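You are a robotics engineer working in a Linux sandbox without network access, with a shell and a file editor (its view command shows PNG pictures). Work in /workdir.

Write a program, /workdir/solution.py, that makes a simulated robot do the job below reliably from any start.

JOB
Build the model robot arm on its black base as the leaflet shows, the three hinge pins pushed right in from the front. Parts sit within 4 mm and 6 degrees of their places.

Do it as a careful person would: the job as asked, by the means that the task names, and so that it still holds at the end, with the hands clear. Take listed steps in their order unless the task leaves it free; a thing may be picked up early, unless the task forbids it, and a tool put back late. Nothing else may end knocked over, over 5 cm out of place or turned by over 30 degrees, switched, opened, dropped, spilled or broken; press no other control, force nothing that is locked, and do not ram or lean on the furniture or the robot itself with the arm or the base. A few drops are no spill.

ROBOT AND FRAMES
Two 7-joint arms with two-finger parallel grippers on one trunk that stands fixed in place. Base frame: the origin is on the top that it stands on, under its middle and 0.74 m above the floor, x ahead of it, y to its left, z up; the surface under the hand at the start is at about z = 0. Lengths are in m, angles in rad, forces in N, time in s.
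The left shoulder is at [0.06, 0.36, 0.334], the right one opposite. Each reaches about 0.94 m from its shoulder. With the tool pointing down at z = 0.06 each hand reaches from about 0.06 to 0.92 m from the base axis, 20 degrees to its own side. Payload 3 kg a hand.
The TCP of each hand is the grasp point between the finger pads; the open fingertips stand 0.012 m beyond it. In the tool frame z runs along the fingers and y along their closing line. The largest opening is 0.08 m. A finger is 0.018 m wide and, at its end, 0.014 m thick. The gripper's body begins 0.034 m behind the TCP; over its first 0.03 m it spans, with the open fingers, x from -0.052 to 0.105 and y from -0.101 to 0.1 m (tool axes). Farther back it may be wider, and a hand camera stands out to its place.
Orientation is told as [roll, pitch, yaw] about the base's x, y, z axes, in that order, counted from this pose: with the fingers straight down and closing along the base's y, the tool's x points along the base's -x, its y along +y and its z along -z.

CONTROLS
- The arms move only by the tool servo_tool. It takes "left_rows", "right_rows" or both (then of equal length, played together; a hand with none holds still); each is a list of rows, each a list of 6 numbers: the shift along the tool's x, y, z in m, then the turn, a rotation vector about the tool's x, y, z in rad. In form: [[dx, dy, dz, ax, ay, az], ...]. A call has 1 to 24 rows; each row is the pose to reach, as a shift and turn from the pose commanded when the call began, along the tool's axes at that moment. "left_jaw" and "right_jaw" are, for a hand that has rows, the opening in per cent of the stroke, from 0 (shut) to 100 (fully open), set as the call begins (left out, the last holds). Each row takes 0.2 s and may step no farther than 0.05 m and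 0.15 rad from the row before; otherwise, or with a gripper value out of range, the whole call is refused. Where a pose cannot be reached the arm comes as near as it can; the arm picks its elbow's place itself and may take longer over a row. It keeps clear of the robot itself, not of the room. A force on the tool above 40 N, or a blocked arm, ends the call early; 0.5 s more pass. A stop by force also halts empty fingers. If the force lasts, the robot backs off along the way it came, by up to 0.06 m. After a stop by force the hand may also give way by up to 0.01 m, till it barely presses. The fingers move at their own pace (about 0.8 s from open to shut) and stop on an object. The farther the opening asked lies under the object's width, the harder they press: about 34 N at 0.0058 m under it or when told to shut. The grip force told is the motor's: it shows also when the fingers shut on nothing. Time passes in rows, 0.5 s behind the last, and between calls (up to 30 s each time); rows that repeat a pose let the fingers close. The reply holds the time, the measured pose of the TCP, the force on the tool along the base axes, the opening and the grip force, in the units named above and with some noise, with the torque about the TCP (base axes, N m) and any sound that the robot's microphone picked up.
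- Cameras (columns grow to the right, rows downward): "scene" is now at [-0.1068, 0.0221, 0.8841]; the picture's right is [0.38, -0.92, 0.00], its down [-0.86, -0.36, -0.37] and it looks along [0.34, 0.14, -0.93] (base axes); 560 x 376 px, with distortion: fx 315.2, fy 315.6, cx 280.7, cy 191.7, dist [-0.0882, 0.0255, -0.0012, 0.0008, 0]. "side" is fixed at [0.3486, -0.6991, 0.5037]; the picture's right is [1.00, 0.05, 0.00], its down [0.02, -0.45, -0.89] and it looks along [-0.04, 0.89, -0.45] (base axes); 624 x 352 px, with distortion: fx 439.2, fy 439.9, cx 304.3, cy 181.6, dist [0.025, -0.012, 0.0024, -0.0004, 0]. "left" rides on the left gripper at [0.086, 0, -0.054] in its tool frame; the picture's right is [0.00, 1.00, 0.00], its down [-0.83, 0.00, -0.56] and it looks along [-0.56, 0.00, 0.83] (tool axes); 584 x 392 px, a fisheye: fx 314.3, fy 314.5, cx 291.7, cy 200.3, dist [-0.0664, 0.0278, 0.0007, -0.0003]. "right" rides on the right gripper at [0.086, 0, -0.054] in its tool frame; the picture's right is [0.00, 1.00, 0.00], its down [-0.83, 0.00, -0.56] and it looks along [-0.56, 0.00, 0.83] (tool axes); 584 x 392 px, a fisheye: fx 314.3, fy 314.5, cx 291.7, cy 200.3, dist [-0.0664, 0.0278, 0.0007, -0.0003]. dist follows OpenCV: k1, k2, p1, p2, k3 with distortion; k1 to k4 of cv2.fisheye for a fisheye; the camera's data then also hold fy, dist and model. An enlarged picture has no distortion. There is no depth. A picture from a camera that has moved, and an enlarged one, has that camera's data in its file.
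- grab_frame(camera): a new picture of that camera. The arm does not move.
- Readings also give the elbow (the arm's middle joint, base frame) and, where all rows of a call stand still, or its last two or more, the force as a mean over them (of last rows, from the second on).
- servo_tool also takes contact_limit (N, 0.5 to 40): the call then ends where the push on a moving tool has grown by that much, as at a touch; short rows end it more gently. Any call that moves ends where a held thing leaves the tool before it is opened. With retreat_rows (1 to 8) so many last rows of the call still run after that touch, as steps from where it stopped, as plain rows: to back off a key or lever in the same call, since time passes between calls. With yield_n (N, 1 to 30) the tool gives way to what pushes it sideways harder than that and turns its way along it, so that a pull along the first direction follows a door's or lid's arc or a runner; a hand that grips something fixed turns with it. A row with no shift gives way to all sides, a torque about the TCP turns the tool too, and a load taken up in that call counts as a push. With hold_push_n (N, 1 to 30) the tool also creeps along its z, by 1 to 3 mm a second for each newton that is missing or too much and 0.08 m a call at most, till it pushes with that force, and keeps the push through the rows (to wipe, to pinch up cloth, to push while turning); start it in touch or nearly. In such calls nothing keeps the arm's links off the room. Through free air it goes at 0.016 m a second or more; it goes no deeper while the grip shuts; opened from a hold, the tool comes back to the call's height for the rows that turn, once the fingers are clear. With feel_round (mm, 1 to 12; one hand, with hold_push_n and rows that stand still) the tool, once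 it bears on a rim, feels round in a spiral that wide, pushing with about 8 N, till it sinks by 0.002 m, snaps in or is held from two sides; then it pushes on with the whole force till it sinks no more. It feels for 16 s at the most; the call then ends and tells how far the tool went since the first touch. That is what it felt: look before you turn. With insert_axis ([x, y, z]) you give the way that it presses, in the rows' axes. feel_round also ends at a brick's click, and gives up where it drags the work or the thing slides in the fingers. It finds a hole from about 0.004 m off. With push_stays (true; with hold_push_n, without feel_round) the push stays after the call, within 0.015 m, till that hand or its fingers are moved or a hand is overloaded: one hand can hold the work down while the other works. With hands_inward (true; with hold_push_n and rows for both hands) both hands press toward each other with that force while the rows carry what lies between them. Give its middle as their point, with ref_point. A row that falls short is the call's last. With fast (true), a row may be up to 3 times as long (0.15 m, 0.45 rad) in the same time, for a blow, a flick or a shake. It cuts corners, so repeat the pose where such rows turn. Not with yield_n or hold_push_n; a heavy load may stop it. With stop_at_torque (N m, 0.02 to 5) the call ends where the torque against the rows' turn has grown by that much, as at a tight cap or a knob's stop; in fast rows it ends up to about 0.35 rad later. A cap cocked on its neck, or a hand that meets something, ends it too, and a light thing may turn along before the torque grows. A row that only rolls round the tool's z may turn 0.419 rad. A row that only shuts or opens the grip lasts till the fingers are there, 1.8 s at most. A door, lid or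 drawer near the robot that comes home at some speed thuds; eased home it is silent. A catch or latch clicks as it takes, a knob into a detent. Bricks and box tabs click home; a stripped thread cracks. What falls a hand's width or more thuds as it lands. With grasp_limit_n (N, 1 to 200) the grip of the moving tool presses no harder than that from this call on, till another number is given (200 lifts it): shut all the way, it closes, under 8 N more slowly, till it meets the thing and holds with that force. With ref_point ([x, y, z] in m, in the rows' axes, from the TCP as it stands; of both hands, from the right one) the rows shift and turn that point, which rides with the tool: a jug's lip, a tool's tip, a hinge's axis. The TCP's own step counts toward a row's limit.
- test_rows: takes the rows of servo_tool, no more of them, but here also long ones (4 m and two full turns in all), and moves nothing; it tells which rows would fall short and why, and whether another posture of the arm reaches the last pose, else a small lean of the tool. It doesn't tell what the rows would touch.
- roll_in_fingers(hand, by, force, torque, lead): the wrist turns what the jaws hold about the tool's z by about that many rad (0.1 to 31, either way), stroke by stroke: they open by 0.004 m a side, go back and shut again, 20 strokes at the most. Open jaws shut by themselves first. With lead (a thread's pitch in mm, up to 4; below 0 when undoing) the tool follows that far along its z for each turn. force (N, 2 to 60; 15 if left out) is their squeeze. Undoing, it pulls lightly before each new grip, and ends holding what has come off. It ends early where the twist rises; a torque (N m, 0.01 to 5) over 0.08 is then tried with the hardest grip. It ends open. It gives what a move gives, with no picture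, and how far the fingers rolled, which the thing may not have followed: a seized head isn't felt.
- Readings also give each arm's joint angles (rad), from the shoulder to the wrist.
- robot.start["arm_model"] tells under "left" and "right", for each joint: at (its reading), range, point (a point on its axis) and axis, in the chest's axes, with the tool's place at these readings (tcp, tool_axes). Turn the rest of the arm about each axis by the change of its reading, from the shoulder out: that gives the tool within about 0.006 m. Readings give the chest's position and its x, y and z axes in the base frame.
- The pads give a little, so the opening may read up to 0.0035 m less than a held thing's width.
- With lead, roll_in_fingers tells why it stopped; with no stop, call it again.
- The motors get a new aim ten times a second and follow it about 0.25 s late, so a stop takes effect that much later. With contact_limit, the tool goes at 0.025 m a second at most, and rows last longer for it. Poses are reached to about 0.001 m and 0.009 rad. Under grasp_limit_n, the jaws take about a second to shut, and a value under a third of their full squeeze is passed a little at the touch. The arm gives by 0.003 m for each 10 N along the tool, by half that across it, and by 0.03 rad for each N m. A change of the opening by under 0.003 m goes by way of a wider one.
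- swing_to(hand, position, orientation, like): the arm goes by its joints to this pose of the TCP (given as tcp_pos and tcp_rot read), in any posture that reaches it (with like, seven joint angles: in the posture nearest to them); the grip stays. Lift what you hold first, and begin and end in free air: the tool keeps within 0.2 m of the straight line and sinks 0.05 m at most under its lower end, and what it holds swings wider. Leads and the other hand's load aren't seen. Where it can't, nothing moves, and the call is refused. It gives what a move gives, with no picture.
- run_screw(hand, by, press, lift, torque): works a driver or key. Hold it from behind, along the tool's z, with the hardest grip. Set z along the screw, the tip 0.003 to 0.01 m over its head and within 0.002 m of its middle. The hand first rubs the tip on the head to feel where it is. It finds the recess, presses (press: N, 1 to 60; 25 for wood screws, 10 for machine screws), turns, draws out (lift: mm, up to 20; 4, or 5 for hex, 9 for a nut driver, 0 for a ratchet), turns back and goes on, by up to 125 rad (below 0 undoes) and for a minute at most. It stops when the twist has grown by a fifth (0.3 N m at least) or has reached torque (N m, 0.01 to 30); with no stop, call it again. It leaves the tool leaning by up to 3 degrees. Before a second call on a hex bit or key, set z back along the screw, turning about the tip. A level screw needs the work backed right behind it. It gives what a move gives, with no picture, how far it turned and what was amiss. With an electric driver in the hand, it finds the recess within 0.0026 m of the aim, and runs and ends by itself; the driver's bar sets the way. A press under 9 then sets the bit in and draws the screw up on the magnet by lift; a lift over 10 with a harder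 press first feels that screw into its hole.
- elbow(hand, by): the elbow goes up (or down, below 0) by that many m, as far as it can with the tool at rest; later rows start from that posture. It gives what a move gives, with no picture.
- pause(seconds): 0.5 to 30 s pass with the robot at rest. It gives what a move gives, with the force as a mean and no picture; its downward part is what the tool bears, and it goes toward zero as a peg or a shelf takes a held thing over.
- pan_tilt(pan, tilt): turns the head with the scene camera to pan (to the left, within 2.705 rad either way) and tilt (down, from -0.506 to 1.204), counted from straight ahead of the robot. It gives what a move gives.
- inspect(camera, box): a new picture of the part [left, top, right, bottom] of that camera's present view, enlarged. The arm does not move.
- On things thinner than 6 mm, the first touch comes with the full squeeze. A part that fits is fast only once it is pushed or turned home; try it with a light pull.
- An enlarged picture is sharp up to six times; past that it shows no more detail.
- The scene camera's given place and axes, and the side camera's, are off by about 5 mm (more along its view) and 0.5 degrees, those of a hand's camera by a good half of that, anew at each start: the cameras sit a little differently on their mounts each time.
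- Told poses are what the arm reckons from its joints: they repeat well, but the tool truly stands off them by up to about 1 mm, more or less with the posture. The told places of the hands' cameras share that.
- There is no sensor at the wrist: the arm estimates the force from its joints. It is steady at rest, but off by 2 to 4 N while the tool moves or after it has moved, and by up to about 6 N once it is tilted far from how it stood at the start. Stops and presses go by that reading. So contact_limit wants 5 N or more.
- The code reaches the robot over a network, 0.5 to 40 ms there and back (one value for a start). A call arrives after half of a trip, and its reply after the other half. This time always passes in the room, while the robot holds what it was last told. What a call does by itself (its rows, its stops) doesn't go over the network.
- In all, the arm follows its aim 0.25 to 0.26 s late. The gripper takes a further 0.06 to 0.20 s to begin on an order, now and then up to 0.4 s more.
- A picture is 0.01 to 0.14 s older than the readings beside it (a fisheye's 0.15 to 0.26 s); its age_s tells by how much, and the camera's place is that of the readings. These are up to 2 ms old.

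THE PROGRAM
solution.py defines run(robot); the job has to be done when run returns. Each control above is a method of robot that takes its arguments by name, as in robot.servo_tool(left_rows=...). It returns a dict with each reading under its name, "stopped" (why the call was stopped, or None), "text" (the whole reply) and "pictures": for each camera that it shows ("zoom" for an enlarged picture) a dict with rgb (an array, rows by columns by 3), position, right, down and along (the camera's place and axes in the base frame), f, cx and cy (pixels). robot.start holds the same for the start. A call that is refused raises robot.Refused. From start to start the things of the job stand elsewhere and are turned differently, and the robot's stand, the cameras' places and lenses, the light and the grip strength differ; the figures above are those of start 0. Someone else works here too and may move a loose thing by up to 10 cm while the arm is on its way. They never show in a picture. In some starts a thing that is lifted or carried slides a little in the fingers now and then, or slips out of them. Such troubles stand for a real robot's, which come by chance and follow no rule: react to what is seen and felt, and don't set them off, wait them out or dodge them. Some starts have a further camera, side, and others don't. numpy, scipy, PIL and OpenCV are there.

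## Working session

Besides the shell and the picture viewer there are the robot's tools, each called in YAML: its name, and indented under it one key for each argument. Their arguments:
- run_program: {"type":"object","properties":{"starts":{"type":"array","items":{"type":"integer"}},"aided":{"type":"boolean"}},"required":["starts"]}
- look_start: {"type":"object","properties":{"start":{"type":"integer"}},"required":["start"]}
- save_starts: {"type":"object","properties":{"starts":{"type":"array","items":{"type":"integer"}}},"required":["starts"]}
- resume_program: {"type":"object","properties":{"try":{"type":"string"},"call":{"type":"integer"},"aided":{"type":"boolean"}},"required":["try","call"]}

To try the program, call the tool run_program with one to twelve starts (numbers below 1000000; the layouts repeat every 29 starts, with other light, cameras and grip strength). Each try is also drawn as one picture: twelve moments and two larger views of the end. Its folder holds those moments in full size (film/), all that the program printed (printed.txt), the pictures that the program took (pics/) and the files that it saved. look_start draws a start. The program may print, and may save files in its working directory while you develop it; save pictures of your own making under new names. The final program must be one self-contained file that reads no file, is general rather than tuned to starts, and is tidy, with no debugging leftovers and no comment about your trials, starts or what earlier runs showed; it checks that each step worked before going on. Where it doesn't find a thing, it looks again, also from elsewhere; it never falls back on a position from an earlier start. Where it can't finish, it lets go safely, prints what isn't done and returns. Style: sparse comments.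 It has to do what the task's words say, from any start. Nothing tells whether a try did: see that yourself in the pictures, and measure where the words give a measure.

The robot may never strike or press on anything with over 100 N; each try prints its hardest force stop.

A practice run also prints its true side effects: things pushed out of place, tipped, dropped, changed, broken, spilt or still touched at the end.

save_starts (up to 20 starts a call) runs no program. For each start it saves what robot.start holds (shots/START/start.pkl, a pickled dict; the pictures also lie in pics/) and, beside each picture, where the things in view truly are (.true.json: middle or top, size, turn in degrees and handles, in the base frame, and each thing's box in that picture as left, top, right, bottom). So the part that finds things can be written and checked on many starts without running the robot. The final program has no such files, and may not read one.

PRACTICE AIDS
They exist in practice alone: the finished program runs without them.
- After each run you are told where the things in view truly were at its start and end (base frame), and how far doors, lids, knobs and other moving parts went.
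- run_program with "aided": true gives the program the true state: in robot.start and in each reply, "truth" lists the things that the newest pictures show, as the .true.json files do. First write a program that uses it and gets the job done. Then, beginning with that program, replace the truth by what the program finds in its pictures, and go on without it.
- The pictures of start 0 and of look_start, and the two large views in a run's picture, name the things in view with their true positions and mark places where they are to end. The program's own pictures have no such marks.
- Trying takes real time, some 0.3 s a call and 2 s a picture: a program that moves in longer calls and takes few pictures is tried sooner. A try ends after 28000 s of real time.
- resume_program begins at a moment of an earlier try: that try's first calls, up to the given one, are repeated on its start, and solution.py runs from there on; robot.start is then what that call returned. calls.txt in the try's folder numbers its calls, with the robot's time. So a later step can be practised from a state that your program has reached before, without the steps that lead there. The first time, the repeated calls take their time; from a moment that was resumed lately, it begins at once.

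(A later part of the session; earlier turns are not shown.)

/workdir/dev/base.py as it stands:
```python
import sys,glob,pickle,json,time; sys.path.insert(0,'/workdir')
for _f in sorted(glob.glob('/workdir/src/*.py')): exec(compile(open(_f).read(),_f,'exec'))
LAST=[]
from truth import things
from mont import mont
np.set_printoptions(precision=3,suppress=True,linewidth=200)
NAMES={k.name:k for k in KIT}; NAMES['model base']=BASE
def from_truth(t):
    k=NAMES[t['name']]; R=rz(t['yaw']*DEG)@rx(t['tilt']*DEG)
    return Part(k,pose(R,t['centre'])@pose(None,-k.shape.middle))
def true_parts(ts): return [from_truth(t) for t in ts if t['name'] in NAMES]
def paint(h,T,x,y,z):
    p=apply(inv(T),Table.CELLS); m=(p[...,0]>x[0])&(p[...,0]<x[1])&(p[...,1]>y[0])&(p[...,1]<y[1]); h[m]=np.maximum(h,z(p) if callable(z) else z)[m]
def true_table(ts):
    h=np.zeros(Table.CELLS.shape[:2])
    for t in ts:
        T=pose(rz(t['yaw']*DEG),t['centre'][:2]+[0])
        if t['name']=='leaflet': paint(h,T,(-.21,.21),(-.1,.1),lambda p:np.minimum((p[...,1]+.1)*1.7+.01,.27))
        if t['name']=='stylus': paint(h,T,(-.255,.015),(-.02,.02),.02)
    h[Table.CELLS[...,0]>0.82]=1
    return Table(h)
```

```bash
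cd /workdir && ls -dt runs/m* | head -3; cat dev/mock.py | head -90; grep -n "MISHAP\|STEP\|  plan" runs/m11_1/log.txt | tail -22 | cut -c1-180
```

```text
runs/m23_2
runs/m11_1
runs/m3_1
"""a kinematic stand-in for the robot, with drawn pictures and troubles: mock.py START SEED TROUBLE"""
import sys,os
exec(open('/workdir/dev/sim.py').read().replace("'sim.py' in","'nosim' in").replace('def run(s)','def rehearse(s)'))
exec(open('/workdir/dev/hooks.py').read())
COL=dict(black=(35,34,33),grey=(130,125,122),teal=(70,112,110),blue=(65,90,132),yellow=(200,167,66),red=(170,72,59),white=(215,207,203),metal=(175,170,165))
SUN=unit(np.array([.35,.55,.8]))
@functools.cache
def soft(so):
    if so.bevel<.002: return so
    dirs=unit(np.array([d for d in itertools.product((-1,-.4,0,.4,1),repeat=3) if max(map(abs,d))==1]))
    core=so.corners-np.sign(so.corners-so.middle)*so.bevel
    return Solid((core[:,None]+dirs*so.bevel).reshape(-1,3)/MM,so.colour)
class Mock:
    class Refused(Exception): pass
    def __init__(s,start,seed,trouble):
        j=setup(start); s.parts=j.parts; s.start=j.robot.start; s.rng=np.random.default_rng(seed); s.tr=trouble; s.j=j; s.t=0
        s.arm={n:Arm(s.start,n) for n in('left','right')}; s.q={n:np.array(s.start[n+'_joint angles']) for n in s.arm}
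        s.aim={n:s.arm[n].tool(s.q[n]) for n in s.arm}; s.w={n:.08 for n in s.arm}; s.held={n:None for n in s.arm}; s.off={n:np.eye(4) for n in s.arm}
        s.scene=pose(np.array([[.2002,-.9798,0],[-.9021,-.1843,-.3901],[.3822,.0781,-.9208]]).T,(-.1017,.0119,.8856)); s.scene=camera_pose(dict(right=s.scene[:3,0],down=s.scene[:3,1],along=s.scene[:3,2],position=s.scene[:3,3]))
        s.fix={n:pose(turn(s.rng.normal(0,.003,3)),s.rng.normal(0,.002,3)) for n in('left','right','scene')}; s.stuck={}
    def luck(s,p): return s.rng.random()<p*s.tr
    def T(s,n): return s.arm[n].tool(s.q[n])
    def reply(s,stopped=None,text=''):
        s.t+=1; r=dict(stopped=stopped,text=text,time=s.t,pictures={})
        for n in s.arm:
            T=s.T(n); r.update({n+'_tcp_pos':T[:3,3],n+'_tcp_rot':Rotation.from_matrix(T[:3,:3]@FINGERS_DOWN).as_euler('xyz'),n+'_joint angles':s.q[n],n+'_grip_width':s.w[n],n+'_contact_force':[0,0,0],n+'_wrist_torque':[0,0,0]})
        r['truth']=[dict(name=p.kind.name,centre=p.middle) for p in s.parts if p.kind in (BASE,*PARTS)]
        return r
    def carry(s,n):
        if s.held[n]: s.j.shift(s.held[n],s.T(n)@s.off[n])
    def free_spot(s,p,near,stance=0):
        obs=Obstacles(s.j.table,placed([o for o in s.parts if o is not p]))
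        for k in range(300):
            T=shifted(pose(rz(s.rng.uniform(0,7)))@p.kind.stances[stance],np.r_[near[:2]+s.rng.normal(0,.05,2),0])
            c=apply(T,p.kind.shape.corners); T[2,3]-=c[:,2].min(); c[:,2]=.016
            if obs.room(c).min()>.012 and c[:,0].min()>.1: return T
        return p.T
    def seat_of(s,p):
        for st in s.j.undone():
            if st.kind is p.kind and any(o.kind is st.host and(o.step or o.kind is BASE) for o in s.parts):
                G=s.j.goal(st); d=p.kind.nearest(p.T,G)[:3,3]-G[:3,3]; w=s.j.way(st); side=np.linalg.norm(d-w*(d@w))
                if side<.012 and -.006<-d@w<st.depth+.003: return st,-d@w,side
        return None,None,None
    def jaw(s,n,v):
        T=s.T(n); p=s.held[n]
        if p and v>s.w[n]:
            s.held[n]=None; st,short,side=s.seat_of(p)
            if st and short<st.depth-.003:
                left=short if st.level else 0
                if st.level and s.luck(.3): left=s.rng.uniform(.002,.012)
                p.T=shifted(s.j.goal(st),-s.j.way(st)*max(left,0)); p.step=st; note('MOCK fitted',st.title,left,side)
                for o in s.parts:
                    if o.step and o.kind is PIN and s.luck(.03): o.T=shifted(o.T,-s.j.way(o.step)*.007); note('MOCK pin slid')
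            else:
                low=p.corners[:,2].min(); note('MOCK let go',p.kind.name,low)
                if low>.012: p.T=s.free_spot(p,p.middle)
                else: p.T=shifted(p.T,-min(low,.003)*EZ)
        if s.held[n]: return
        if v<s.w[n]:
            line=np.array([(x,y,z) for x in(-.006,0,.006) for z in(-.002,.004,.01) for y in np.arange(-.04,.04,.0005) if abs(y)<s.w[n]/2])
            for p in s.parts:
                inside=p.kind.shape.distance(apply(inv(p.T)@T,line))<0
                if inside.any() and np.ptp(line[inside,1])>v and p.kind in(BASE,*PARTS):
                    y=line[inside,1]; s.w[n]=np.ptp(y); s.held[n]=p; p.step=None; s.off[n]=shifted(inv(T)@p.T,-(y.min()+y.max())/2*EY); s.carry(n); return
        s.w[n]=v
    def servo_tool(s,contact_limit=None,**a):
        n='left' if 'left_rows' in a else 'right'; rows=np.array(a[n+'_rows']); assert 1<=len(rows)<=24
        poses=[s.aim[n]@pose(turn(r[3:]),r[:3]) for r in rows]
        if any(np.greater(gap(A,B),(.05,.15)).any() for A,B in zip([s.aim[n]]+poses,poses)): raise s.Refused('step')
        if n+'_jaw' in a: s.jaw(n,a[n+'_jaw']*.0008)
        for P in poses:
            for Q in straight(s.T(n),P,.001):
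                q=s.arm[n].follow(s.q[n],[Q,Q])[0][0,-1]; old=s.q[n]; p=s.held[n]; was=p and s.seat_of(p)[1]; z=p and p.corners[:,2].min(); s.q[n]=q; s.carry(n); hit=False
                if p:
                    st,short,side=s.seat_of(p)
                    if st and was is not None and short<was:
                        if was>st.depth and s.luck(.04): s.stuck[st]=s.rng.uniform(0,st.depth)
                        hit=short<-.0005 or(side>.0015 and short<st.depth) or short<s.stuck.get(st,-1)
                        if hit: s.stuck.pop(st,0); note('MOCK hit',short,side)
                    hit=hit or p.corners[:,2].min()<min(-.001,z-1e-4) and p.kind is not STYLUS
                elif s.w[n]<.002:
                    tips=apply(s.T(n),FINGER_SKIN)
                    for o in s.parts:
                        if o.step and o.step.level and o.kind.shape.distance(apply(inv(o.T),tips)).min()<0 and (Q[:3,3]-s.arm[n].tool(old)[:3,3])@s.j.way(o.step)>0:
                            w=s.j.way(o.step)
                            while (s.j.goal(o.step)[:3,3]-o.T[:3,3])@w<.0003 and s.j.host(o.step).step and s.j.host(o.step).step.level and s.j.way(s.j.host(o.step).step)@w>.9: o=s.j.host(o.step)
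                            left=(s.j.goal(o.step)[:3,3]-o.T[:3,3])@w; hit=left<.0003; s.j.shift(o,shifted(o.T,w*min(left,.001)))
                if hit: s.q[n]=old; s.carry(n); s.aim[n]=s.T(n); return s.reply('touch')
        s.aim[n]=poses[-1]; return s.reply()
    def test_rows(s,**a): return dict(text='fall short' if s.luck(.02) else 'fine',stopped=None)
573: 86/1.5 STEP top motor | axis motor left aside [ 0.72 -0.42 -0.55] [ 0.72 -0.42 -0.55] skew 0.000 [ 0.48 -0.38  0.02]
582: 87/1.5 MISHAP the left hand did not get through: touch
597: 90/1.5 STEP top motor | axis motor left aside [-0.41 -0.71 -0.58] [-0.41 -0.71 -0.58] skew 0.000 [0.44 0.54 0.02]
604: 91/1.5 MISHAP the left hand did not get through: touch
617: 94/1.6 STEP top motor | axis motor left aside [-0.76  0.2  -0.62] [-0.76  0.2  -0.62] skew 0.000 [0.44 0.54 0.02]
622: 97/1.6 STEP top motor | axis motor left aside [-0.18 -0.18 -0.97] [-0.18 -0.18 -0.97] skew 0.000 [0.44 0.54 0.02]
637: 98/1.6   plan top motor 12.000 -0.017 1
638: 98/1.6 STEP top motor | axis motor left fit [-0.31 -0.31 -0.9 ] [-0.71  0.28 -0.65] skew 0.000 [0.34 0.08 0.24]
647: 98/1.7 MISHAP the axis motor is not where it should be
687:106/1.8   plan top motor 12.000 0.776 1
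688:107/1.8   plan top motor 12.000 0.776 1
689:107/1.8 STEP top motor | axis motor left fit [ 0.41  0.39 -0.82] [-0.81 -0.13 -0.58] skew 0.000 [0.34 0.08 0.24]
696:107/1.8 MISHAP the axis motor is not where it should be
737:115/1.9   plan top motor 12.000 -0.553 1
738:115/1.9   plan top motor 12.000 -0.553 1
739:115/1.9 STEP top motor | axis motor left fit [-0. -0. -1.] [ 0. -0. -1.] skew 0.000 [0.34 0.08 0.24]
746:115/1.9 MISHAP the axis motor is not where it should be
787:127/2.1   plan top motor 12.000 -0.499 1
788:127/2.1   plan top motor 12.000 -0.499 1
789:127/2.1 STEP top motor | axis motor left fit [ 0.01  0.02 -1.  ] [-0.17  0.01 -0.99] skew 0.000 [0.34 0.08 0.24]
795:128/2.1 MISHAP the axis motor is not where it should be
835:139/2.3 MISHAP no way to fit the top motor
```

```bash
cd /workdir && sed -n '545,690p' runs/m11_1/log.txt | grep -v "kept\|swing\|still" | cut -c1-230 | head -80; sed -n '90,140p' dev/mock.py
```

```text
 78/1.3 survey 2 1 lacking []
 78/1.3 STEP top motor | axis motor left aside [ 0.63 -0.36 -0.69] [ 0.63 -0.36 -0.69] skew 0.000 [ 0.48 -0.38  0.02]
 79/1.3     starts [(0.5, 134), (0.61, 111)] 28
 79/1.3   align [(0.53, 158)] held [  -2.31    0.11   -3.67   -0.18 -270.6    -1.49] host [] wrong [ -0.9   0.6 -11.1]
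 81/1.4 STEP top motor | axis motor left aside [-0.26 -0.   -0.97] [-0.26 -0.   -0.97] skew 0.000 [0.44 0.54 0.02]
 82/1.4     starts [(0.5, 135), (0.56, 123)] 13
 82/1.4   align [(0.54, 158)] held [ 0.68 -0.1   1.1  -0.15 90.3  -0.52] host [] wrong [-10.6  -0.1  -2.8]
 82/1.4 STEP top motor | axis motor left aside [ 0.73 -0.42 -0.55] [ 0.73 -0.42 -0.55] skew 0.000 [ 0.48 -0.38  0.02]
 83/1.4     starts [(0.5, 134), (0.59, 115)] 6
 83/1.4   align [(0.54, 158)] held [ -0.56   0.12  -1.1    1.17 -87.21   0.8 ] host [] wrong [  0.8  -0.3 -11.1]
 85/1.4 STEP top motor | axis motor left aside [-0.26 -0.   -0.97] [-0.26 -0.   -0.97] skew 0.000 [0.44 0.54 0.02]
 86/1.4     starts [(0.5, 135), (0.6, 122)] 13
 86/1.4   align [(0.53, 158)] held [ 0.67 -0.13  1.11 -0.37 91.21 -0.59] host [] wrong [-10.6  -0.2  -2.7]
 86/1.5 STEP top motor | axis motor left aside [ 0.72 -0.42 -0.55] [ 0.72 -0.42 -0.55] skew 0.000 [ 0.48 -0.38  0.02]
 87/1.5     starts [(0.49, 134), (0.58, 123)] 1
 87/1.5   align [(0.52, 158)] held [ 0.35 -0.08  0.52 -0.36 32.5  -2.38] host [] wrong [ -1.3   0.6 -10.9]
 87/1.5 play left 2 {} err [-0.  0.  0. -0. -0. -0.] F [0 0 0] M [0, 0, 0] w 0.028  
 87/1.5 play left 3 {} err [-0.    0.    3.38 -0.   -0.   22.5 ] F [0 0 0] M [0, 0, 0] w 0.028 touch 
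 87/1.5 MISHAP the left hand did not get through: touch
 87/1.5 play left 6 {} err [ 0.  0.  0.  0. -0.  0.] F [0 0 0] M [0, 0, 0] w 0.028  
 87/1.5 play right 1 {'right_jaw': 100.0} err [0. 0. 0. 0. 0. 0.] F [0 0 0] M [0, 0, 0] w 0.080  
 89/1.5   holder parts rack 0.964 [-0.    0.01  0.01  0.07  0.32  0.05]
 90/1.5   holder pin rest 0.823 [-0.    0.01  0.   -0.08 -0.   -0.1 ]
 90/1.5 survey 3 1 lacking []
 90/1.5 STEP top motor | axis motor left aside [-0.41 -0.71 -0.58] [-0.41 -0.71 -0.58] skew 0.000 [0.44 0.54 0.02]
 91/1.5     starts [(0.5, 134), (0.61, 120)] 13
 91/1.5   align [(0.53, 157)] held [ 0.46  0.16  0.5   0.54 51.15  0.37] host [] wrong [  1.4   2.3 -11. ]
 91/1.5 play left 2 {} err [-0.  0.  0. -0.  0.  0.] F [0 0 0] M [0, 0, 0] w 0.028  
 91/1.5 play left 3 {} err [-0.    0.    3.38 -0.    0.   22.5 ] F [0 0 0] M [0, 0, 0] w 0.028 touch 
 91/1.5 MISHAP the left hand did not get through: touch
 91/1.5 play left 6 {} err [ 0. -0. -0.  0. -0.  0.] F [0 0 0] M [0, 0, 0] w 0.028  
 91/1.5 play right 1 {'right_jaw': 100.0} err [0. 0. 0. 0. 0. 0.] F [0 0 0] M [0, 0, 0] w 0.080  
 93/1.6   holder parts rack 0.960 [ 0.   -0.01  0.    0.01 -0.06 -0.  ]
 94/1.6   holder pin rest 0.821 [ 0.   -0.   -0.    0.08 -0.01  0.02]
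 94/1.6 survey 4 1 lacking []
 94/1.6 STEP top motor | axis motor left aside [-0.76  0.2  -0.62] [-0.76  0.2  -0.62] skew 0.000 [0.44 0.54 0.02]
 95/1.6     starts [(0.5, 134), (0.61, 116)] 28
 95/1.6   align [(0.54, 158)] held [  -1.21    0.1    -2.26   -0.59 -172.53   -1.94] host [] wrong [  0.1  -0.2 -11.1]
 97/1.6 STEP top motor | axis motor left aside [-0.18 -0.18 -0.97] [-0.18 -0.18 -0.97] skew 0.000 [0.44 0.54 0.02]
 97/1.6     starts [(0.49, 135), (0.5, 132)] 22
 97/1.6   align [(0.52, 160)] held [ 0.71 -0.07 -0.37  0.02 10.38 -0.57] host [] wrong [-7.8 -7.9 -4.3]
 97/1.6 play left 3 {} err [ 0. -0.  0.  0. -0. -0.] F [0 0 0] M [0, 0, 0] w 0.028  
 98/1.6 play left 3 {} err [ 0.  0. -0.  0. -0. -0.] F [0 0 0] M [0, 0, 0] w 0.028  
 98/1.6 play left 7 {'contact_limit': 5} err [-0.    0.    5.14 -0.    0.   -0.  ] F [0 0 0] M [0, 0, 0] w 0.028 touch 
 98/1.6 play left 4 {'contact_limit': 5} err [-0.   -0.    5.14 -0.    0.   -0.  ] F [0 0 0] M [0, 0, 0] w 0.028 touch 
 98/1.6 play left 4 {'contact_limit': 5} err [-0.   -0.    5.14 -0.    0.   -0.  ] F [0 0 0] M [0, 0, 0] w 0.028 touch 
 98/1.6 MOCK let go axis motor -0.001
 98/1.6 play left 1 {'left_jaw': 57.49999999999999} err [ 0.  0.  0.  0. -0. -0.] F [0 0 0] M [0, 0, 0] w 0.046  
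 98/1.6 play left 8 {} err [ 0.  0. -0. -0.  0.  0.] F [0 0 0] M [0, 0, 0] w 0.046  
 98/1.6   spot 0.940 252 [ -7.99  -8.07  -0.14   6.86  -6.55 -14.26] wrong [0.2 0.2 0. ]
 98/1.6   plan top motor 12.000 -0.017 1
 98/1.6 STEP top motor | axis motor left fit [-0.31 -0.31 -0.9 ] [-0.71  0.28 -0.65] skew 0.000 [0.34 0.08 0.24]
 98/1.6 play left 1 {'left_jaw': 57.49999999999999} err [ 0.  0.  0. -0.  0. -0.] F [0 0 0] M [0, 0, 0] w 0.046  
 98/1.7   spot 0.923 225 [-0.03 -0.04 -0.04  3.86 -3.65  0.4 ] wrong [0.2 0.2 0. ]
 98/1.7 play left 5 {} err [ 0.  0. -0. -0.  0.  0.] F [0 0 0] M [0, 0, 0] w 0.046  
 98/1.7   spot 0.520 158 [ 8.73  8.53  6.41  4.14 -4.05 29.38] wrong [-8.5 -8.3 -6.4]
 98/1.7   freely 0.558 159 [   9.74   10.3     7.56 -397.26 -401.7  -143.9 ] wrong [ -9.6 -10.1  -7.5]
 98/1.7 MISHAP the axis motor is not where it should be
 98/1.7 play left 1 {'left_jaw': 57.49999999999999} err [ 0.  0. -0. -0. -0.  0.] F [0 0 0] M [0, 0, 0] w 0.046  
 98/1.7 play left 3 {} err [ 0.  0. -0.  0. -0.  0.] F [0 0 0] M [0, 0, 0] w 0.046  
 98/1.7 play right 1 {'right_jaw': 100.0} err [0. 0. 0. 0. 0. 0.] F [0 0 0] M [0, 0, 0] w 0.080  
101/1.7   holder parts rack 0.962 [ 0.    0.01 -0.    0.08  0.05  0.08]
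101/1.7   holder pin rest 0.824 [ 0.    0.   -0.01  0.01 -0.01  0.03]
106/1.8   found axis motor scene 1 0.611 [0.44 0.53 0.01] -132.118
106/1.8 survey 5 8 lacking []
106/1.8   plan top motor 12.000 0.776 1
107/1.8   plan top motor 12.000 0.776 1
107/1.8 STEP top motor | axis motor left fit [ 0.41  0.39 -0.82] [-0.81 -0.13 -0.58] skew 0.000 [0.34 0.08 0.24]
107/1.8 play left 1 {'left_jaw': 57.49999999999999} err [-0.  0.  0. -0.  0. -0.] F [0 0 0] M [0, 0, 0] w 0.046  
    def test_rows(s,**a): return dict(text='fall short' if s.luck(.02) else 'fine',stopped=None)
    def pause(s,seconds): return s.reply()
    def pan_tilt(s,pan,tilt): return s.reply()
    def swing_to(s,hand,position,orientation,like):
        n=hand
        if s.luck(.02): raise s.Refused('no')
        s.q[n]=np.array(like); s.aim[n]=s.T(n); p=s.held[n]
        if p and p.kind is not BASE:
            if s.luck(.08): s.off[n]=twisted(s.off[n],np.r_[s.rng.normal(0,.002),0,s.rng.normal(0,.002),0,s.rng.normal(0,.12),0],np.zeros(3)); note('MOCK slid')
            if s.luck(.03):
                s.held[n]=None; s.w[n]=0; p.T=s.free_spot(p,p.middle,s.rng.integers(len(p.kind.stances))); note('MOCK dropped',p.kind.name,p.middle)
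        elif not p:
            for o in s.parts:
                if o.kind in PARTS and not o.step and o not in s.held.values() and np.linalg.norm(o.middle-position)<.1 and s.luck(.06):
                    o.T=s.free_spot(o,o.middle,int(o.kind in(PIN,STYLUS))); note('MOCK moved',o.kind.name)
        s.carry(n); return s.reply()
    def data(s,c):
        T=s.scene if c=='scene' else s.T(c)@MOUNT
        return T,dict(position=T[:3,3],right=T[:3,0],down=T[:3,1],along=T[:3,2])
    def grab_frame(s,camera): return dict(pictures={camera:s.data(camera)[1]})
    def inspect(s,camera,box):
        L=s.start['pictures'][camera]; T,d=s.data(camera); l,t,r,b=box; assert r>l and b>t and l>=0 and t>=0 and r<=L['rgb'].shape[1] and b<=L['rgb'].shape[0]
        K=np.array([[L['f'],0,L['cx']],[0,L['f'],L['cy']],[0,0,1]]); uv=np.array([[(l,t),(r,t),(l,b),(r,b)]],float)
        v=(cv2.fisheye.undistortPoints if L.get('model')=='fisheye' else cv2.undistortPoints)(uv,K,np.array(L['dist'])).reshape(-1,2)
        f=500/np.ptp(v,axis=0).max(); W,H=(np.ptp(v,axis=0)*f).astype(int); c=-v.min(0)*f
        P=Picture(np.zeros((H,W,3)),T@s.fix[camera],f,c); rays=P.rays(np.mgrid[:H,:W][::-1].transpose(1,2,0)).astype(np.float32)
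        g=P.eye+rays*(-P.eye[2]/np.minimum(rays[...,2:],-1e-3)); top=(g[...,0]<.785)&(g[...,0]>-.15)&(abs(g[...,1]-.1)<.95)
        rgb=np.where(top[...,None],np.float32((170,135,100)),np.float32((150,150,150))); depth=np.full((H,W),9,np.float32)
        for p in s.parts:
            for k,so in enumerate(p.kind.shape.solids):
                so=soft(so); cs=apply(p.T,so.corners)
                if ((cs-P.eye)@P.T[:3,2]).min()<.01: continue
                uv=P.project(cs)
                if (uv.max(0)<0).any() or (uv.min(0)>(W,H)).any(): continue
                m=np.zeros((H,W),np.uint8); cv2.fillConvexPoly(m,cv2.convexHull(np.round(uv.clip(-2e4,2e4)*16).astype(np.int32)),1,shift=4); i=np.nonzero(m)
                if not len(i[0]): continue
                N=so.planes[:,:3]@p.T[:3,:3].T; D=so.planes[:,3]+N@(P.eye-p.T[:3,3]); N,D=N[D>0].astype(np.float32),D[D>0].astype(np.float32)
                if not len(D): continue
                tt=D/np.maximum(-rays[i]@N.T,1e-3); face=tt.argmax(1); tt=tt.max(1); col=np.outer(.72+.3*N[face]@SUN,COL[so.colour])
                for out,nrm,hosts,_ in p.kind.shape.mouths:
                    if k in hosts and np.ndim(nrm)==1:
                        m[:]=0; cv2.fillConvexPoly(m,cv2.convexHull(np.round(P.project(apply(p.T,out)).clip(-2e4,2e4)*16).astype(np.int32)),1,shift=4)
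                        col[(m[i]>0)&(N[face]@(p.T[:3,:3]@nrm)>.99)]*=.55
                near=tt<depth[i]; i=(i[0][near],i[1][near]); depth[i]=tt[near]; rgb[i]=col[near]
        rgb=cv2.GaussianBlur(rgb,(0,0),.8)+s.rng.normal(0,1,(H,W,1))
        return dict(pictures=dict(zoom=dict(d,rgb=rgb.clip(0,255).astype(np.uint8),f=f,cx=c[0],cy=c[1])))
if __name__=='__main__' and 'mock.py' in sys.argv[0]:
    a,b,c=int(sys.argv[1]),int(sys.argv[2]),float(sys.argv[3]); d=f'/workdir/runs/m{a}_{b}'; os.system(f'rm -rf {d}; mkdir {d}'); os.chdir(d)
    m=Mock(a,b,c); run(m)
    print(a,b,'truth:',[st.title for st in LEAFLET if not m.j.fitted(st) or gap(st.kind.nearest(m.j.fitted(st).T,m.j.goal(st)),m.j.goal(st))[0]>.004],f'{time.process_time():.0f}s')
```

```bash
cd /workdir && export OMP_NUM_THREADS=1 && grep -n -A2 "spot 0.520 158\|spot 0.923 225" runs/m11_1/log.txt | grep kept; sed -n '480,546p' runs/m11_1/log.txt | grep -v "swing\|still\|play" | cut -c1-200 | head -40; cat dev/look.py
```

```text
642- 98/1.7   kept 86 pick
646- 98/1.7   kept 87 pick
 69/1.2 STEP top motor | axis motor left fit [-0.78 -0.37 -0.5 ] [-0.81  0.31 -0.5 ] skew 0.000 [0.34 0.08 0.24]
 70/1.2   spot 0.935 262 [ -1.14  -3.15  -0.96   2.05  -0.65 -56.92] wrong [-0.2 -0.1 -0.3]
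 70/1.2   kept 68 pick
 70/1.2   spot 0.930 233 [ -0.27  -0.1   -0.45   0.94  -0.31 -51.93] wrong [ 0.1 -0.   0.1]
 70/1.2   kept 69 pick
 70/1.2     starts [(0.43, 132), (0.82, 121)] 11
 70/1.2   align [(0.53, 146)] held [ 3.49  0.37 -3.02  1.13 81.28  0.62] host [] wrong [ 0.3 -0.3 -4.5]
 70/1.2   kept 70 align axis motor
 70/1.2 STEP top motor | axis motor left fit [-0.76  0.3  -0.57] [-0.76  0.3  -0.57] skew 0.000 [0.34 0.08 0.24]
 71/1.2     starts [(0.48, 134), (0.89, 121)] 21
 71/1.2   align [(0.57, 149)] held [ 0.91  0.25  0.77 -1.44 75.07 -1.66] host [] wrong [ 2.2 -1.3 -4.7]
 71/1.2   kept 71 align axis motor
 71/1.2 STEP top motor | axis motor left fit [-0.72  0.28 -0.63] [-0.72  0.28 -0.63] skew 0.000 [0.34 0.08 0.24]
 72/1.2     starts [(0.5, 133), (0.63, 124)] 8
 72/1.2   align [(0.55, 158)] held [   4.42   -0.14   -4.33   -2.64 -151.95   -4.65] host [] wrong [  0.8  -0.7 -10.7]
 72/1.2   kept 72 align axis motor
 72/1.2 STEP top motor | axis motor left fit [-0.8   0.31 -0.51] [-0.8   0.31 -0.51] skew 0.000 [0.34 0.08 0.24]
 73/1.2     starts [(0.5, 133), (0.64, 127)] 1
 73/1.2   align [(0.56, 152)] held [-3.35  0.24  2.12 -0.06 36.96  0.42] host [] wrong [-0.6 -0.4 -6.7]
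 73/1.2   kept 73 align axis motor
 73/1.2 STEP top motor | axis motor left fit [-0.79  0.3  -0.54] [-0.79  0.3  -0.54] skew 0.000 [0.34 0.08 0.24]
 73/1.2     starts [(0.57, 126), (0.66, 123)] 11
 73/1.2   align [(0.61, 152)] held [  1.46   0.08   1.1    2.74 161.42   3.92] host [] wrong [ 2.3 -1.6 -7.3]
 73/1.2   kept 74 align axis motor
 73/1.2 STEP top motor | axis motor left fit [-0.69  0.27 -0.67] [-0.69  0.27 -0.67] skew 0.000 [0.34 0.08 0.24]
 74/1.3     starts [(0.54, 126), (0.67, 129)] 11
 74/1.3   align [(0.53, 154)] held [ 4.26 -0.38 -1.36 -1.71 41.58 -2.88] host [] wrong [  5.4  -2.4 -10.9]
 74/1.3   kept 75 align axis motor
 74/1.3 STEP top motor | axis motor left aside [-0.62 -0.36 -0.69] [-0.62 -0.36 -0.69] skew 0.000 [0.48 0.36 0.02]
 75/1.3     starts [(0.48, 134), (0.55, 126)] 1
 75/1.3   align [(0.51, 159)] held [ 0.11 -0.41 -0.19 -2.23 -9.91 -3.89] host [] wrong [  5.4   3.2 -10.9]
 75/1.3   kept 76 align axis motor
 75/1.3 MISHAP the left hand did not get through: touch
 77/1.3   holder parts rack 0.960 [ 0.7  -0.15 -1.07 -0.37  0.44  0.01]
 78/1.3   holder pin rest 0.821 [-0.09  0.11  0.11  0.93  0.16  1.5 ]
 78/1.3 survey 2 1 lacking []
 78/1.3 STEP top motor | axis motor left aside [ 0.63 -0.36 -0.69] [ 0.63 -0.36 -0.69] skew 0.000 [ 0.48 -0.38  0.02]
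"""python dev/look.py RUN i j k ... -> /tmp/look.png with overlays"""
exec(open('/workdir/dev/base.py').read())
def looks(run):
    out=[]
    with open(glob.glob(f'/workdir/runs/{int(run):03d}_*')[0]+'/looks.pkl' if str(run).isdigit() else f'/workdir/runs/{run}/looks.pkl','rb') as f:
        while True:
            try: out.append(pickle.load(f))
            except EOFError: return out
def views_of(rec,fitted=True):
    vs=[]
    for v in rec['views']:
        hs=[(NAMES[n].shape if isinstance(n,str) else hand_shape(n),T) for n,T in v['hiders'] if n is not None]
        w=View(Picture(cv2.imdecode(v['rgb'],1),v['start'],v['f'],v['centre']),hs,v['prior'])
        if fitted: w.picture.T=v['T']
        vs.append(w)
    return vs
def draw(view,gs,scale=1):
    im=np.clip((view.picture.rgb/255.)**0.7*255,0,255).astype(np.uint8)
    im=cv2.resize(im,None,fx=scale,fy=scale,interpolation=cv2.INTER_CUBIC)
    for k,(s,T) in enumerate(gs):
        e=Edges(view.picture,s,T,MM,view.hiders+[g for j,g in enumerate(gs) if j!=k],700)
        for u in e.uv: 
            x,y=((u+.5)*scale-.5).round().astype(int); im[y:y+1+(scale>1),x:x+1+(scale>1)]=[(255,0,0),(0,255,0),(255,0,255),(0,255,255)][k%4]
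    return im
if __name__=='__main__' and len(sys.argv)>2 and 'look.py' in sys.argv[0]:
    L=looks(sys.argv[1]); ims=[]
    for i in map(int,sys.argv[2:]):
        for v in views_of(L[i]):
            im=draw(v,[(NAMES[g[0]].shape,g[2]) for g in L[i]['guesses'] if g[0]]); cv2.putText(im,f"{i} {L[i]['tag']}",(5,15),0,.5,(255,255,0)); ims.append(im)
    H=max(i.shape[0] for i in ims);W=max(i.shape[1] for i in ims); n=3 if len(ims)!=4 else 2
    ims=[np.pad(i,((0,H-i.shape[0]),(0,W-i.shape[1]),(0,0))) for i in ims]; ims+=[ims[0]*0]*(-len(ims)%n)
    cv2.imwrite('/tmp/look.png',np.vstack([np.hstack(ims[k:k+n]) for k in range(0,len(ims),n)])[...,::-1])
```

```bash
cd /workdir && export OMP_NUM_THREADS=1 && python dev/look.py m11_1 69 70 72 86 87 75 && cat src/c_vision.py
```

```text
# ---------------------------------------------------------------- pictures and edge fitting

class Picture:
    """An undistorted picture with its camera's pose; one that is only planned has no colours."""

    def __init__(self, rgb, T, f, centre):
        self.rgb, self.T, self.f, self.centre = rgb, T, f, np.asarray(centre, float)
        self.size = np.array(rgb.shape[1::-1])
        self.levels, self.blind = {}, None

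    @property
    def eye(self):
        return self.T[:3, 3]

    @property
    def matrix(self):
        return np.array([[self.f, 0, self.centre[0]], [0, self.f, self.centre[1]], [0, 0, 1]]) @ self.T[:3, :3].T

    def project(self, points):
        v = (points - self.eye) @ self.T[:3, :3]
        return self.f * v[..., :2] / np.maximum(v[..., 2:], 1e-3) + self.centre

    def rays(self, pixels):
        v = (np.asarray(pixels, float) - self.centre) / self.f
        return np.concatenate([v, np.ones_like(v[..., :1])], -1) @ self.T[:3, :3].T

    def ground(self, pixels, height=0.0):
        ray = self.rays(pixels)
        return self.eye + ray * (height - self.eye[2]) / np.minimum(ray[..., 2:], -1e-3)

    def shows(self, points, border=3):
        uv = self.project(points)
        inside = ((uv > border) & (uv < self.size - 1 - border)).all(-1)
        if self.blind is not None:
            inside[inside] = ~self.blind[tuple(uv[inside].astype(int).T[::-1])]
        return inside

    def cut(self, points, border):
        """The piece of the picture round the points."""
        uv, border = self.project(points), border / self.pixel(points.mean(0))
        (left, top), (right, bottom) = low, _ = np.clip([uv.min(0) - border, uv.max(0) + border], [(0, 0), (8, 8)],
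                                                        [self.size - 8, self.size]).astype(int)
        piece = Picture(self.rgb[top:bottom, left:right], self.T, self.f, self.centre - low)
        piece.blind = self.blind[top:bottom, left:right]
        return piece

    def pixel(self, point):
        return (point - self.eye) @ self.T[:3, 2] / self.f

    def gradients(self, blur):
        if blur not in self.levels:
            smooth = cv2.GaussianBlur(self.rgb.astype(np.float32), (0, 0), blur)
            gx, gy = (cv2.Sobel(smooth, cv2.CV_32F, a, 1 - a, scale=blur / 3.2) for a in (1, 0))
            floor = np.percentile(norm(gx[::5, ::5], axis=2), 40)
            self.levels[blur] = gx, gy, 1.0 + 1.5 * floor
        return self.levels[blur]


def sample(image, uv):
    uv = np.asarray(uv, np.float32)
    return cv2.remap(image, uv[..., 0], uv[..., 1], cv2.INTER_LINEAR, borderMode=cv2.BORDER_REPLICATE)


class Edges:
    """A shape's visible edge points in one picture, each with the picture's edges found across it."""

    def __init__(self, picture, shape, T, reach, hiders=(), count=500):
        self.picture = picture
        self.pixel = picture.pixel(apply(T, shape.middle))
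        spacing = max(3 * self.pixel, shape.radius * 16 / count)
        local, tangent, outward, rim = shape.outline(apply(inv(T), picture.eye), spacing)
        points = apply(T, local)
        seen = picture.shows(points)
        for other, place in hiders:
            seen[seen] = ~other.hides(apply(inv(place), points[seen]), apply(inv(place), picture.eye))
        along = picture.project(points + MM * tangent @ T[:3, :3].T) - picture.project(points)
        seen &= norm(along, axis=1) > 0.25 * MM / self.pixel
        self.local, self.rim, points, along = local[seen], rim[seen], points[seen], unit(along[seen])
        self.uv, self.normal = picture.project(points), along[:, ::-1] * [1, -1]
        self.side = np.sign(dot(picture.project(points + MM * outward[seen] @ T[:3, :3].T) - self.uv, self.normal))
        self.found, self.weight = np.zeros((len(points), 1)), np.ones((len(points), 1))
        if len(points) and picture.rgb.size:
            self.search(along, max(reach / self.pixel, 4.0))

    def search(self, along, reach):
        blur = 1.0 if reach < 12 else 1.6 if reach < 30 else 2.6
        gx, gy, floor = self.picture.gradients(blur)
        step = 0.8 * blur
        offsets = np.arange(-int(reach / step) - 1, int(reach / step) + 2) * step
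        line = self.uv[:, None] + offsets[:, None] * self.normal[:, None]
        gx, gy = (sum(sample(g, line + k * blur * along[:, None]) for k in (-1.5, 0, 1.5)) / 3 for g in (gx, gy))
        nx, ny = self.normal.T[:, :, None, None].astype(np.float32)
        across = norm(gx * nx + gy * ny, axis=2)
        clean = np.maximum(across - 1.5 * norm(gx * ny - gy * nx, axis=2) - 0.5 * floor, 0)
        a, b, c = across[:, :-2], across[:, 1:-1], across[:, 2:]
        strength = np.where((b > a) & (b >= c), clean[:, 1:-1], 0)
        place = offsets[1:-1] + step * 0.5 * (c - a) / np.maximum(2 * b - a - c, 1e-6)
        best = np.argsort(-strength, axis=1)[:, :5]
        strength, self.found = np.take_along_axis(strength, best, 1), np.take_along_axis(place, best, 1)
        self.weight = strength / (strength + 2 * floor) * (0.4 + 0.6 * strength / (strength.max(1, keepdims=True) + 1e-6))

    def match(self, T, sigma):
        """Offset in m from each point to its likely edge, and how sure that is."""
        now = dot(self.picture.project(apply(T, self.local)) - self.uv, self.normal)
        miss = (self.found - now[:, None]) * self.pixel
        weight = self.weight * np.exp(-0.5 * (miss / max(sigma, 1.1 * self.pixel)) ** 2)
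        total = weight.sum(1)
        return (weight * miss).sum(1) / (total + 1e-9), total / (total + 0.15)

    def slopes(self, T, about):
        points = apply(T, self.local)
        R = self.picture.T[:3, :3]
        v = (points - self.picture.eye) @ R
        g = np.c_[self.normal, -dot(self.normal, v[:, :2]) / v[:, 2]] @ R.T * (self.picture.f * self.pixel / v[:, 2:])
        return np.c_[g, np.cross(points - about, g)]


def spread(shift, angle, axes=None):
    """Information matrix of a pose known to within shift (mm) and angle (degrees) along the given axes."""
    A = np.kron(np.eye(2), np.eye(3) if axes is None else axes)
    return A @ np.diag(np.r_[np.ones(3) * shift * MM, np.ones(3) * angle * DEG] ** -2) @ A.T


FIXED = spread(0.001, 0.0001)


def lever(offset):
    """Turns a twist about one point into the same twist about a point that far away."""
    A = np.eye(6)
    A[:3, 3:] = np.cross(offset, np.eye(3))
    return A


class Guess:
    """A shape, where it is thought to be and how firmly; a fit moves T and fills in the rest."""

    def __init__(self, shape, T, prior, about=None):
        self.shape, self.T, self.start, self.prior = shape, T, T, prior
        self.about = apply(T, shape.middle) if about is None else about
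        self.edges, self.info, self.tolerance = [], np.zeros((6, 6)), MM

    @property
    def seen(self):
        return sum(len(e.local) for e in self.edges)

    def score(self, choose=lambda e: e.rim > -2):
        """The share of the chosen edge points that lie on an edge of a picture."""
        sure = np.concatenate([e.match(self.T, self.tolerance)[1][choose(e)] for e in self.edges])
        return float(np.minimum(sure / 0.6, 1).mean()) if len(sure) > 5 else 0.0

    def support(self):
        return (self.score() - 0.6) * self.seen

    def refuted(self, least=0.6):
        return self.seen > 30 and self.score() < least


class View:
    """A picture, what may hide things in it, and how firmly its camera's pose is known."""

    def __init__(self, picture, hiders=(), prior=FIXED):
        self.picture, self.hiders, self.prior = copy.copy(picture), list(hiders), prior
        self.start, self.about = picture.T, picture.eye


def trace(guesses, views, reach, count):
    for guess in guesses:
        others = [(g.shape, g.T) for g in guesses if g is not guess]
        guess.edges = [Edges(v.picture, guess.shape, guess.T, reach, v.hiders + others, count) for v in views]


def fit(guesses, views, reach=4 * MM, count=500, finest=0.0):
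    """Moves shapes and cameras together till the shapes' edges lie on the pictures' edges."""
    while True:
        trace(guesses, views, reach, count)
        pixel = min(e.pixel for guess in guesses for e in guess.edges)
        for sigma in np.geomspace(reach / 2, reach / 5, 5):
            moves = np.linalg.solve(*equations(guesses, views, sigma)).reshape(-1, 6)
            for guess, move in zip(guesses, moves):
                guess.T = twisted(guess.T, move, guess.about)
            for view, move in zip(views, moves[len(guesses):]):
                view.picture.T = twisted(view.picture.T, move, view.about)
        if reach <= max(4.5 * pixel, finest):
            break
        reach /= 2.2
    for guess in guesses:
        guess.tolerance = max(0.3 * MM, 1.1 * pixel, finest / 3)
    return guesses[0]


def refit(guesses, views, alternatives, least):
    """Fits shapes and cameras together; a shape that scores under its least is tried from its alternative starts."""

    def jointly(starts):
        fresh = [Guess(g.shape, T, g.prior, g.about) for g, T in zip(guesses, starts)]
        cameras = [View(v.picture, v.hiders, v.prior) for v in views]
        fit(fresh, cameras, 5 * MM)
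        LAST[:] = fresh, cameras  # dev
        return fresh

    def alone(guess, starts):
        fixed = [View(v.picture, v.hiders + [(g.shape, g.T) for g in found if g is not guess]) for v in views]
        tries = [fit([Guess(guess.shape, T, guess.prior, guess.about)], fixed, 5 * MM, 300) for T in [guess.start, *starts]]
        best = max(tries, key=Guess.support)
        note("    starts", [(round(g.score(), 2), g.seen) for g in tries[:1] + [best]], tries.index(best))  # dev
        return best.T if best.support() > tries[0].support() + 0.03 * tries[0].seen + 3 else guess.start

    found = jointly([guess.T for guess in guesses])
    starts = [alone(g, others) if g.refuted(bar) else g.start for g, others, bar in zip(found, alternatives, least)]
    return found if all(T is g.start for T, g in zip(starts, found)) else jointly(starts)


def equations(guesses, views, sigma):
    """The normal equations for small moves of all shapes and cameras."""
    n = len(guesses)
    info = block_diag(*[x.prior for x in guesses + views])
    pull = -info @ np.concatenate([twist_to(g.start, g.T, g.about) for g in guesses]
                                  + [twist_to(v.start, v.picture.T, v.about) for v in views])
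    for i, guess in enumerate(guesses):
        guess.info = np.zeros((6, 6))
        for k, (view, e) in enumerate(zip(views, guess.edges)):
            miss, sure = e.match(guess.T, sigma)
            J = e.slopes(guess.T, guess.about)
            # neighbouring points err alike, so many of them count for little more than a few
            weight = sure * 25 / max(len(miss), 100) / max(0.15 * MM, 0.6 * e.pixel, 0.3 * sigma) ** 2
            # one picture tells little of how far away a shape is, as its size and its edges are not known exactly
            sight = guess.about - view.about
            slack = np.c_[J[:, :3] @ sight * 0.004, e.side * max(0.15 * MM, 0.3 * e.pixel)]
            J = np.c_[J, -J @ lever(sight), miss, slack]
            H = (J * weight[:, None]).T @ J
            H = H[:13, :13] - H[:13, 13:] @ np.linalg.solve(H[13:, 13:] + np.eye(2), H[13:, :13])
            both = np.r_[6 * i:6 * i + 6, 6 * (n + k):6 * (n + k) + 6]
            guess.info += H[:6, :6]
            info[np.ix_(both, both)] += H[:12, :12]
            pull[both] += H[:12, 12]
    return info, pull
```

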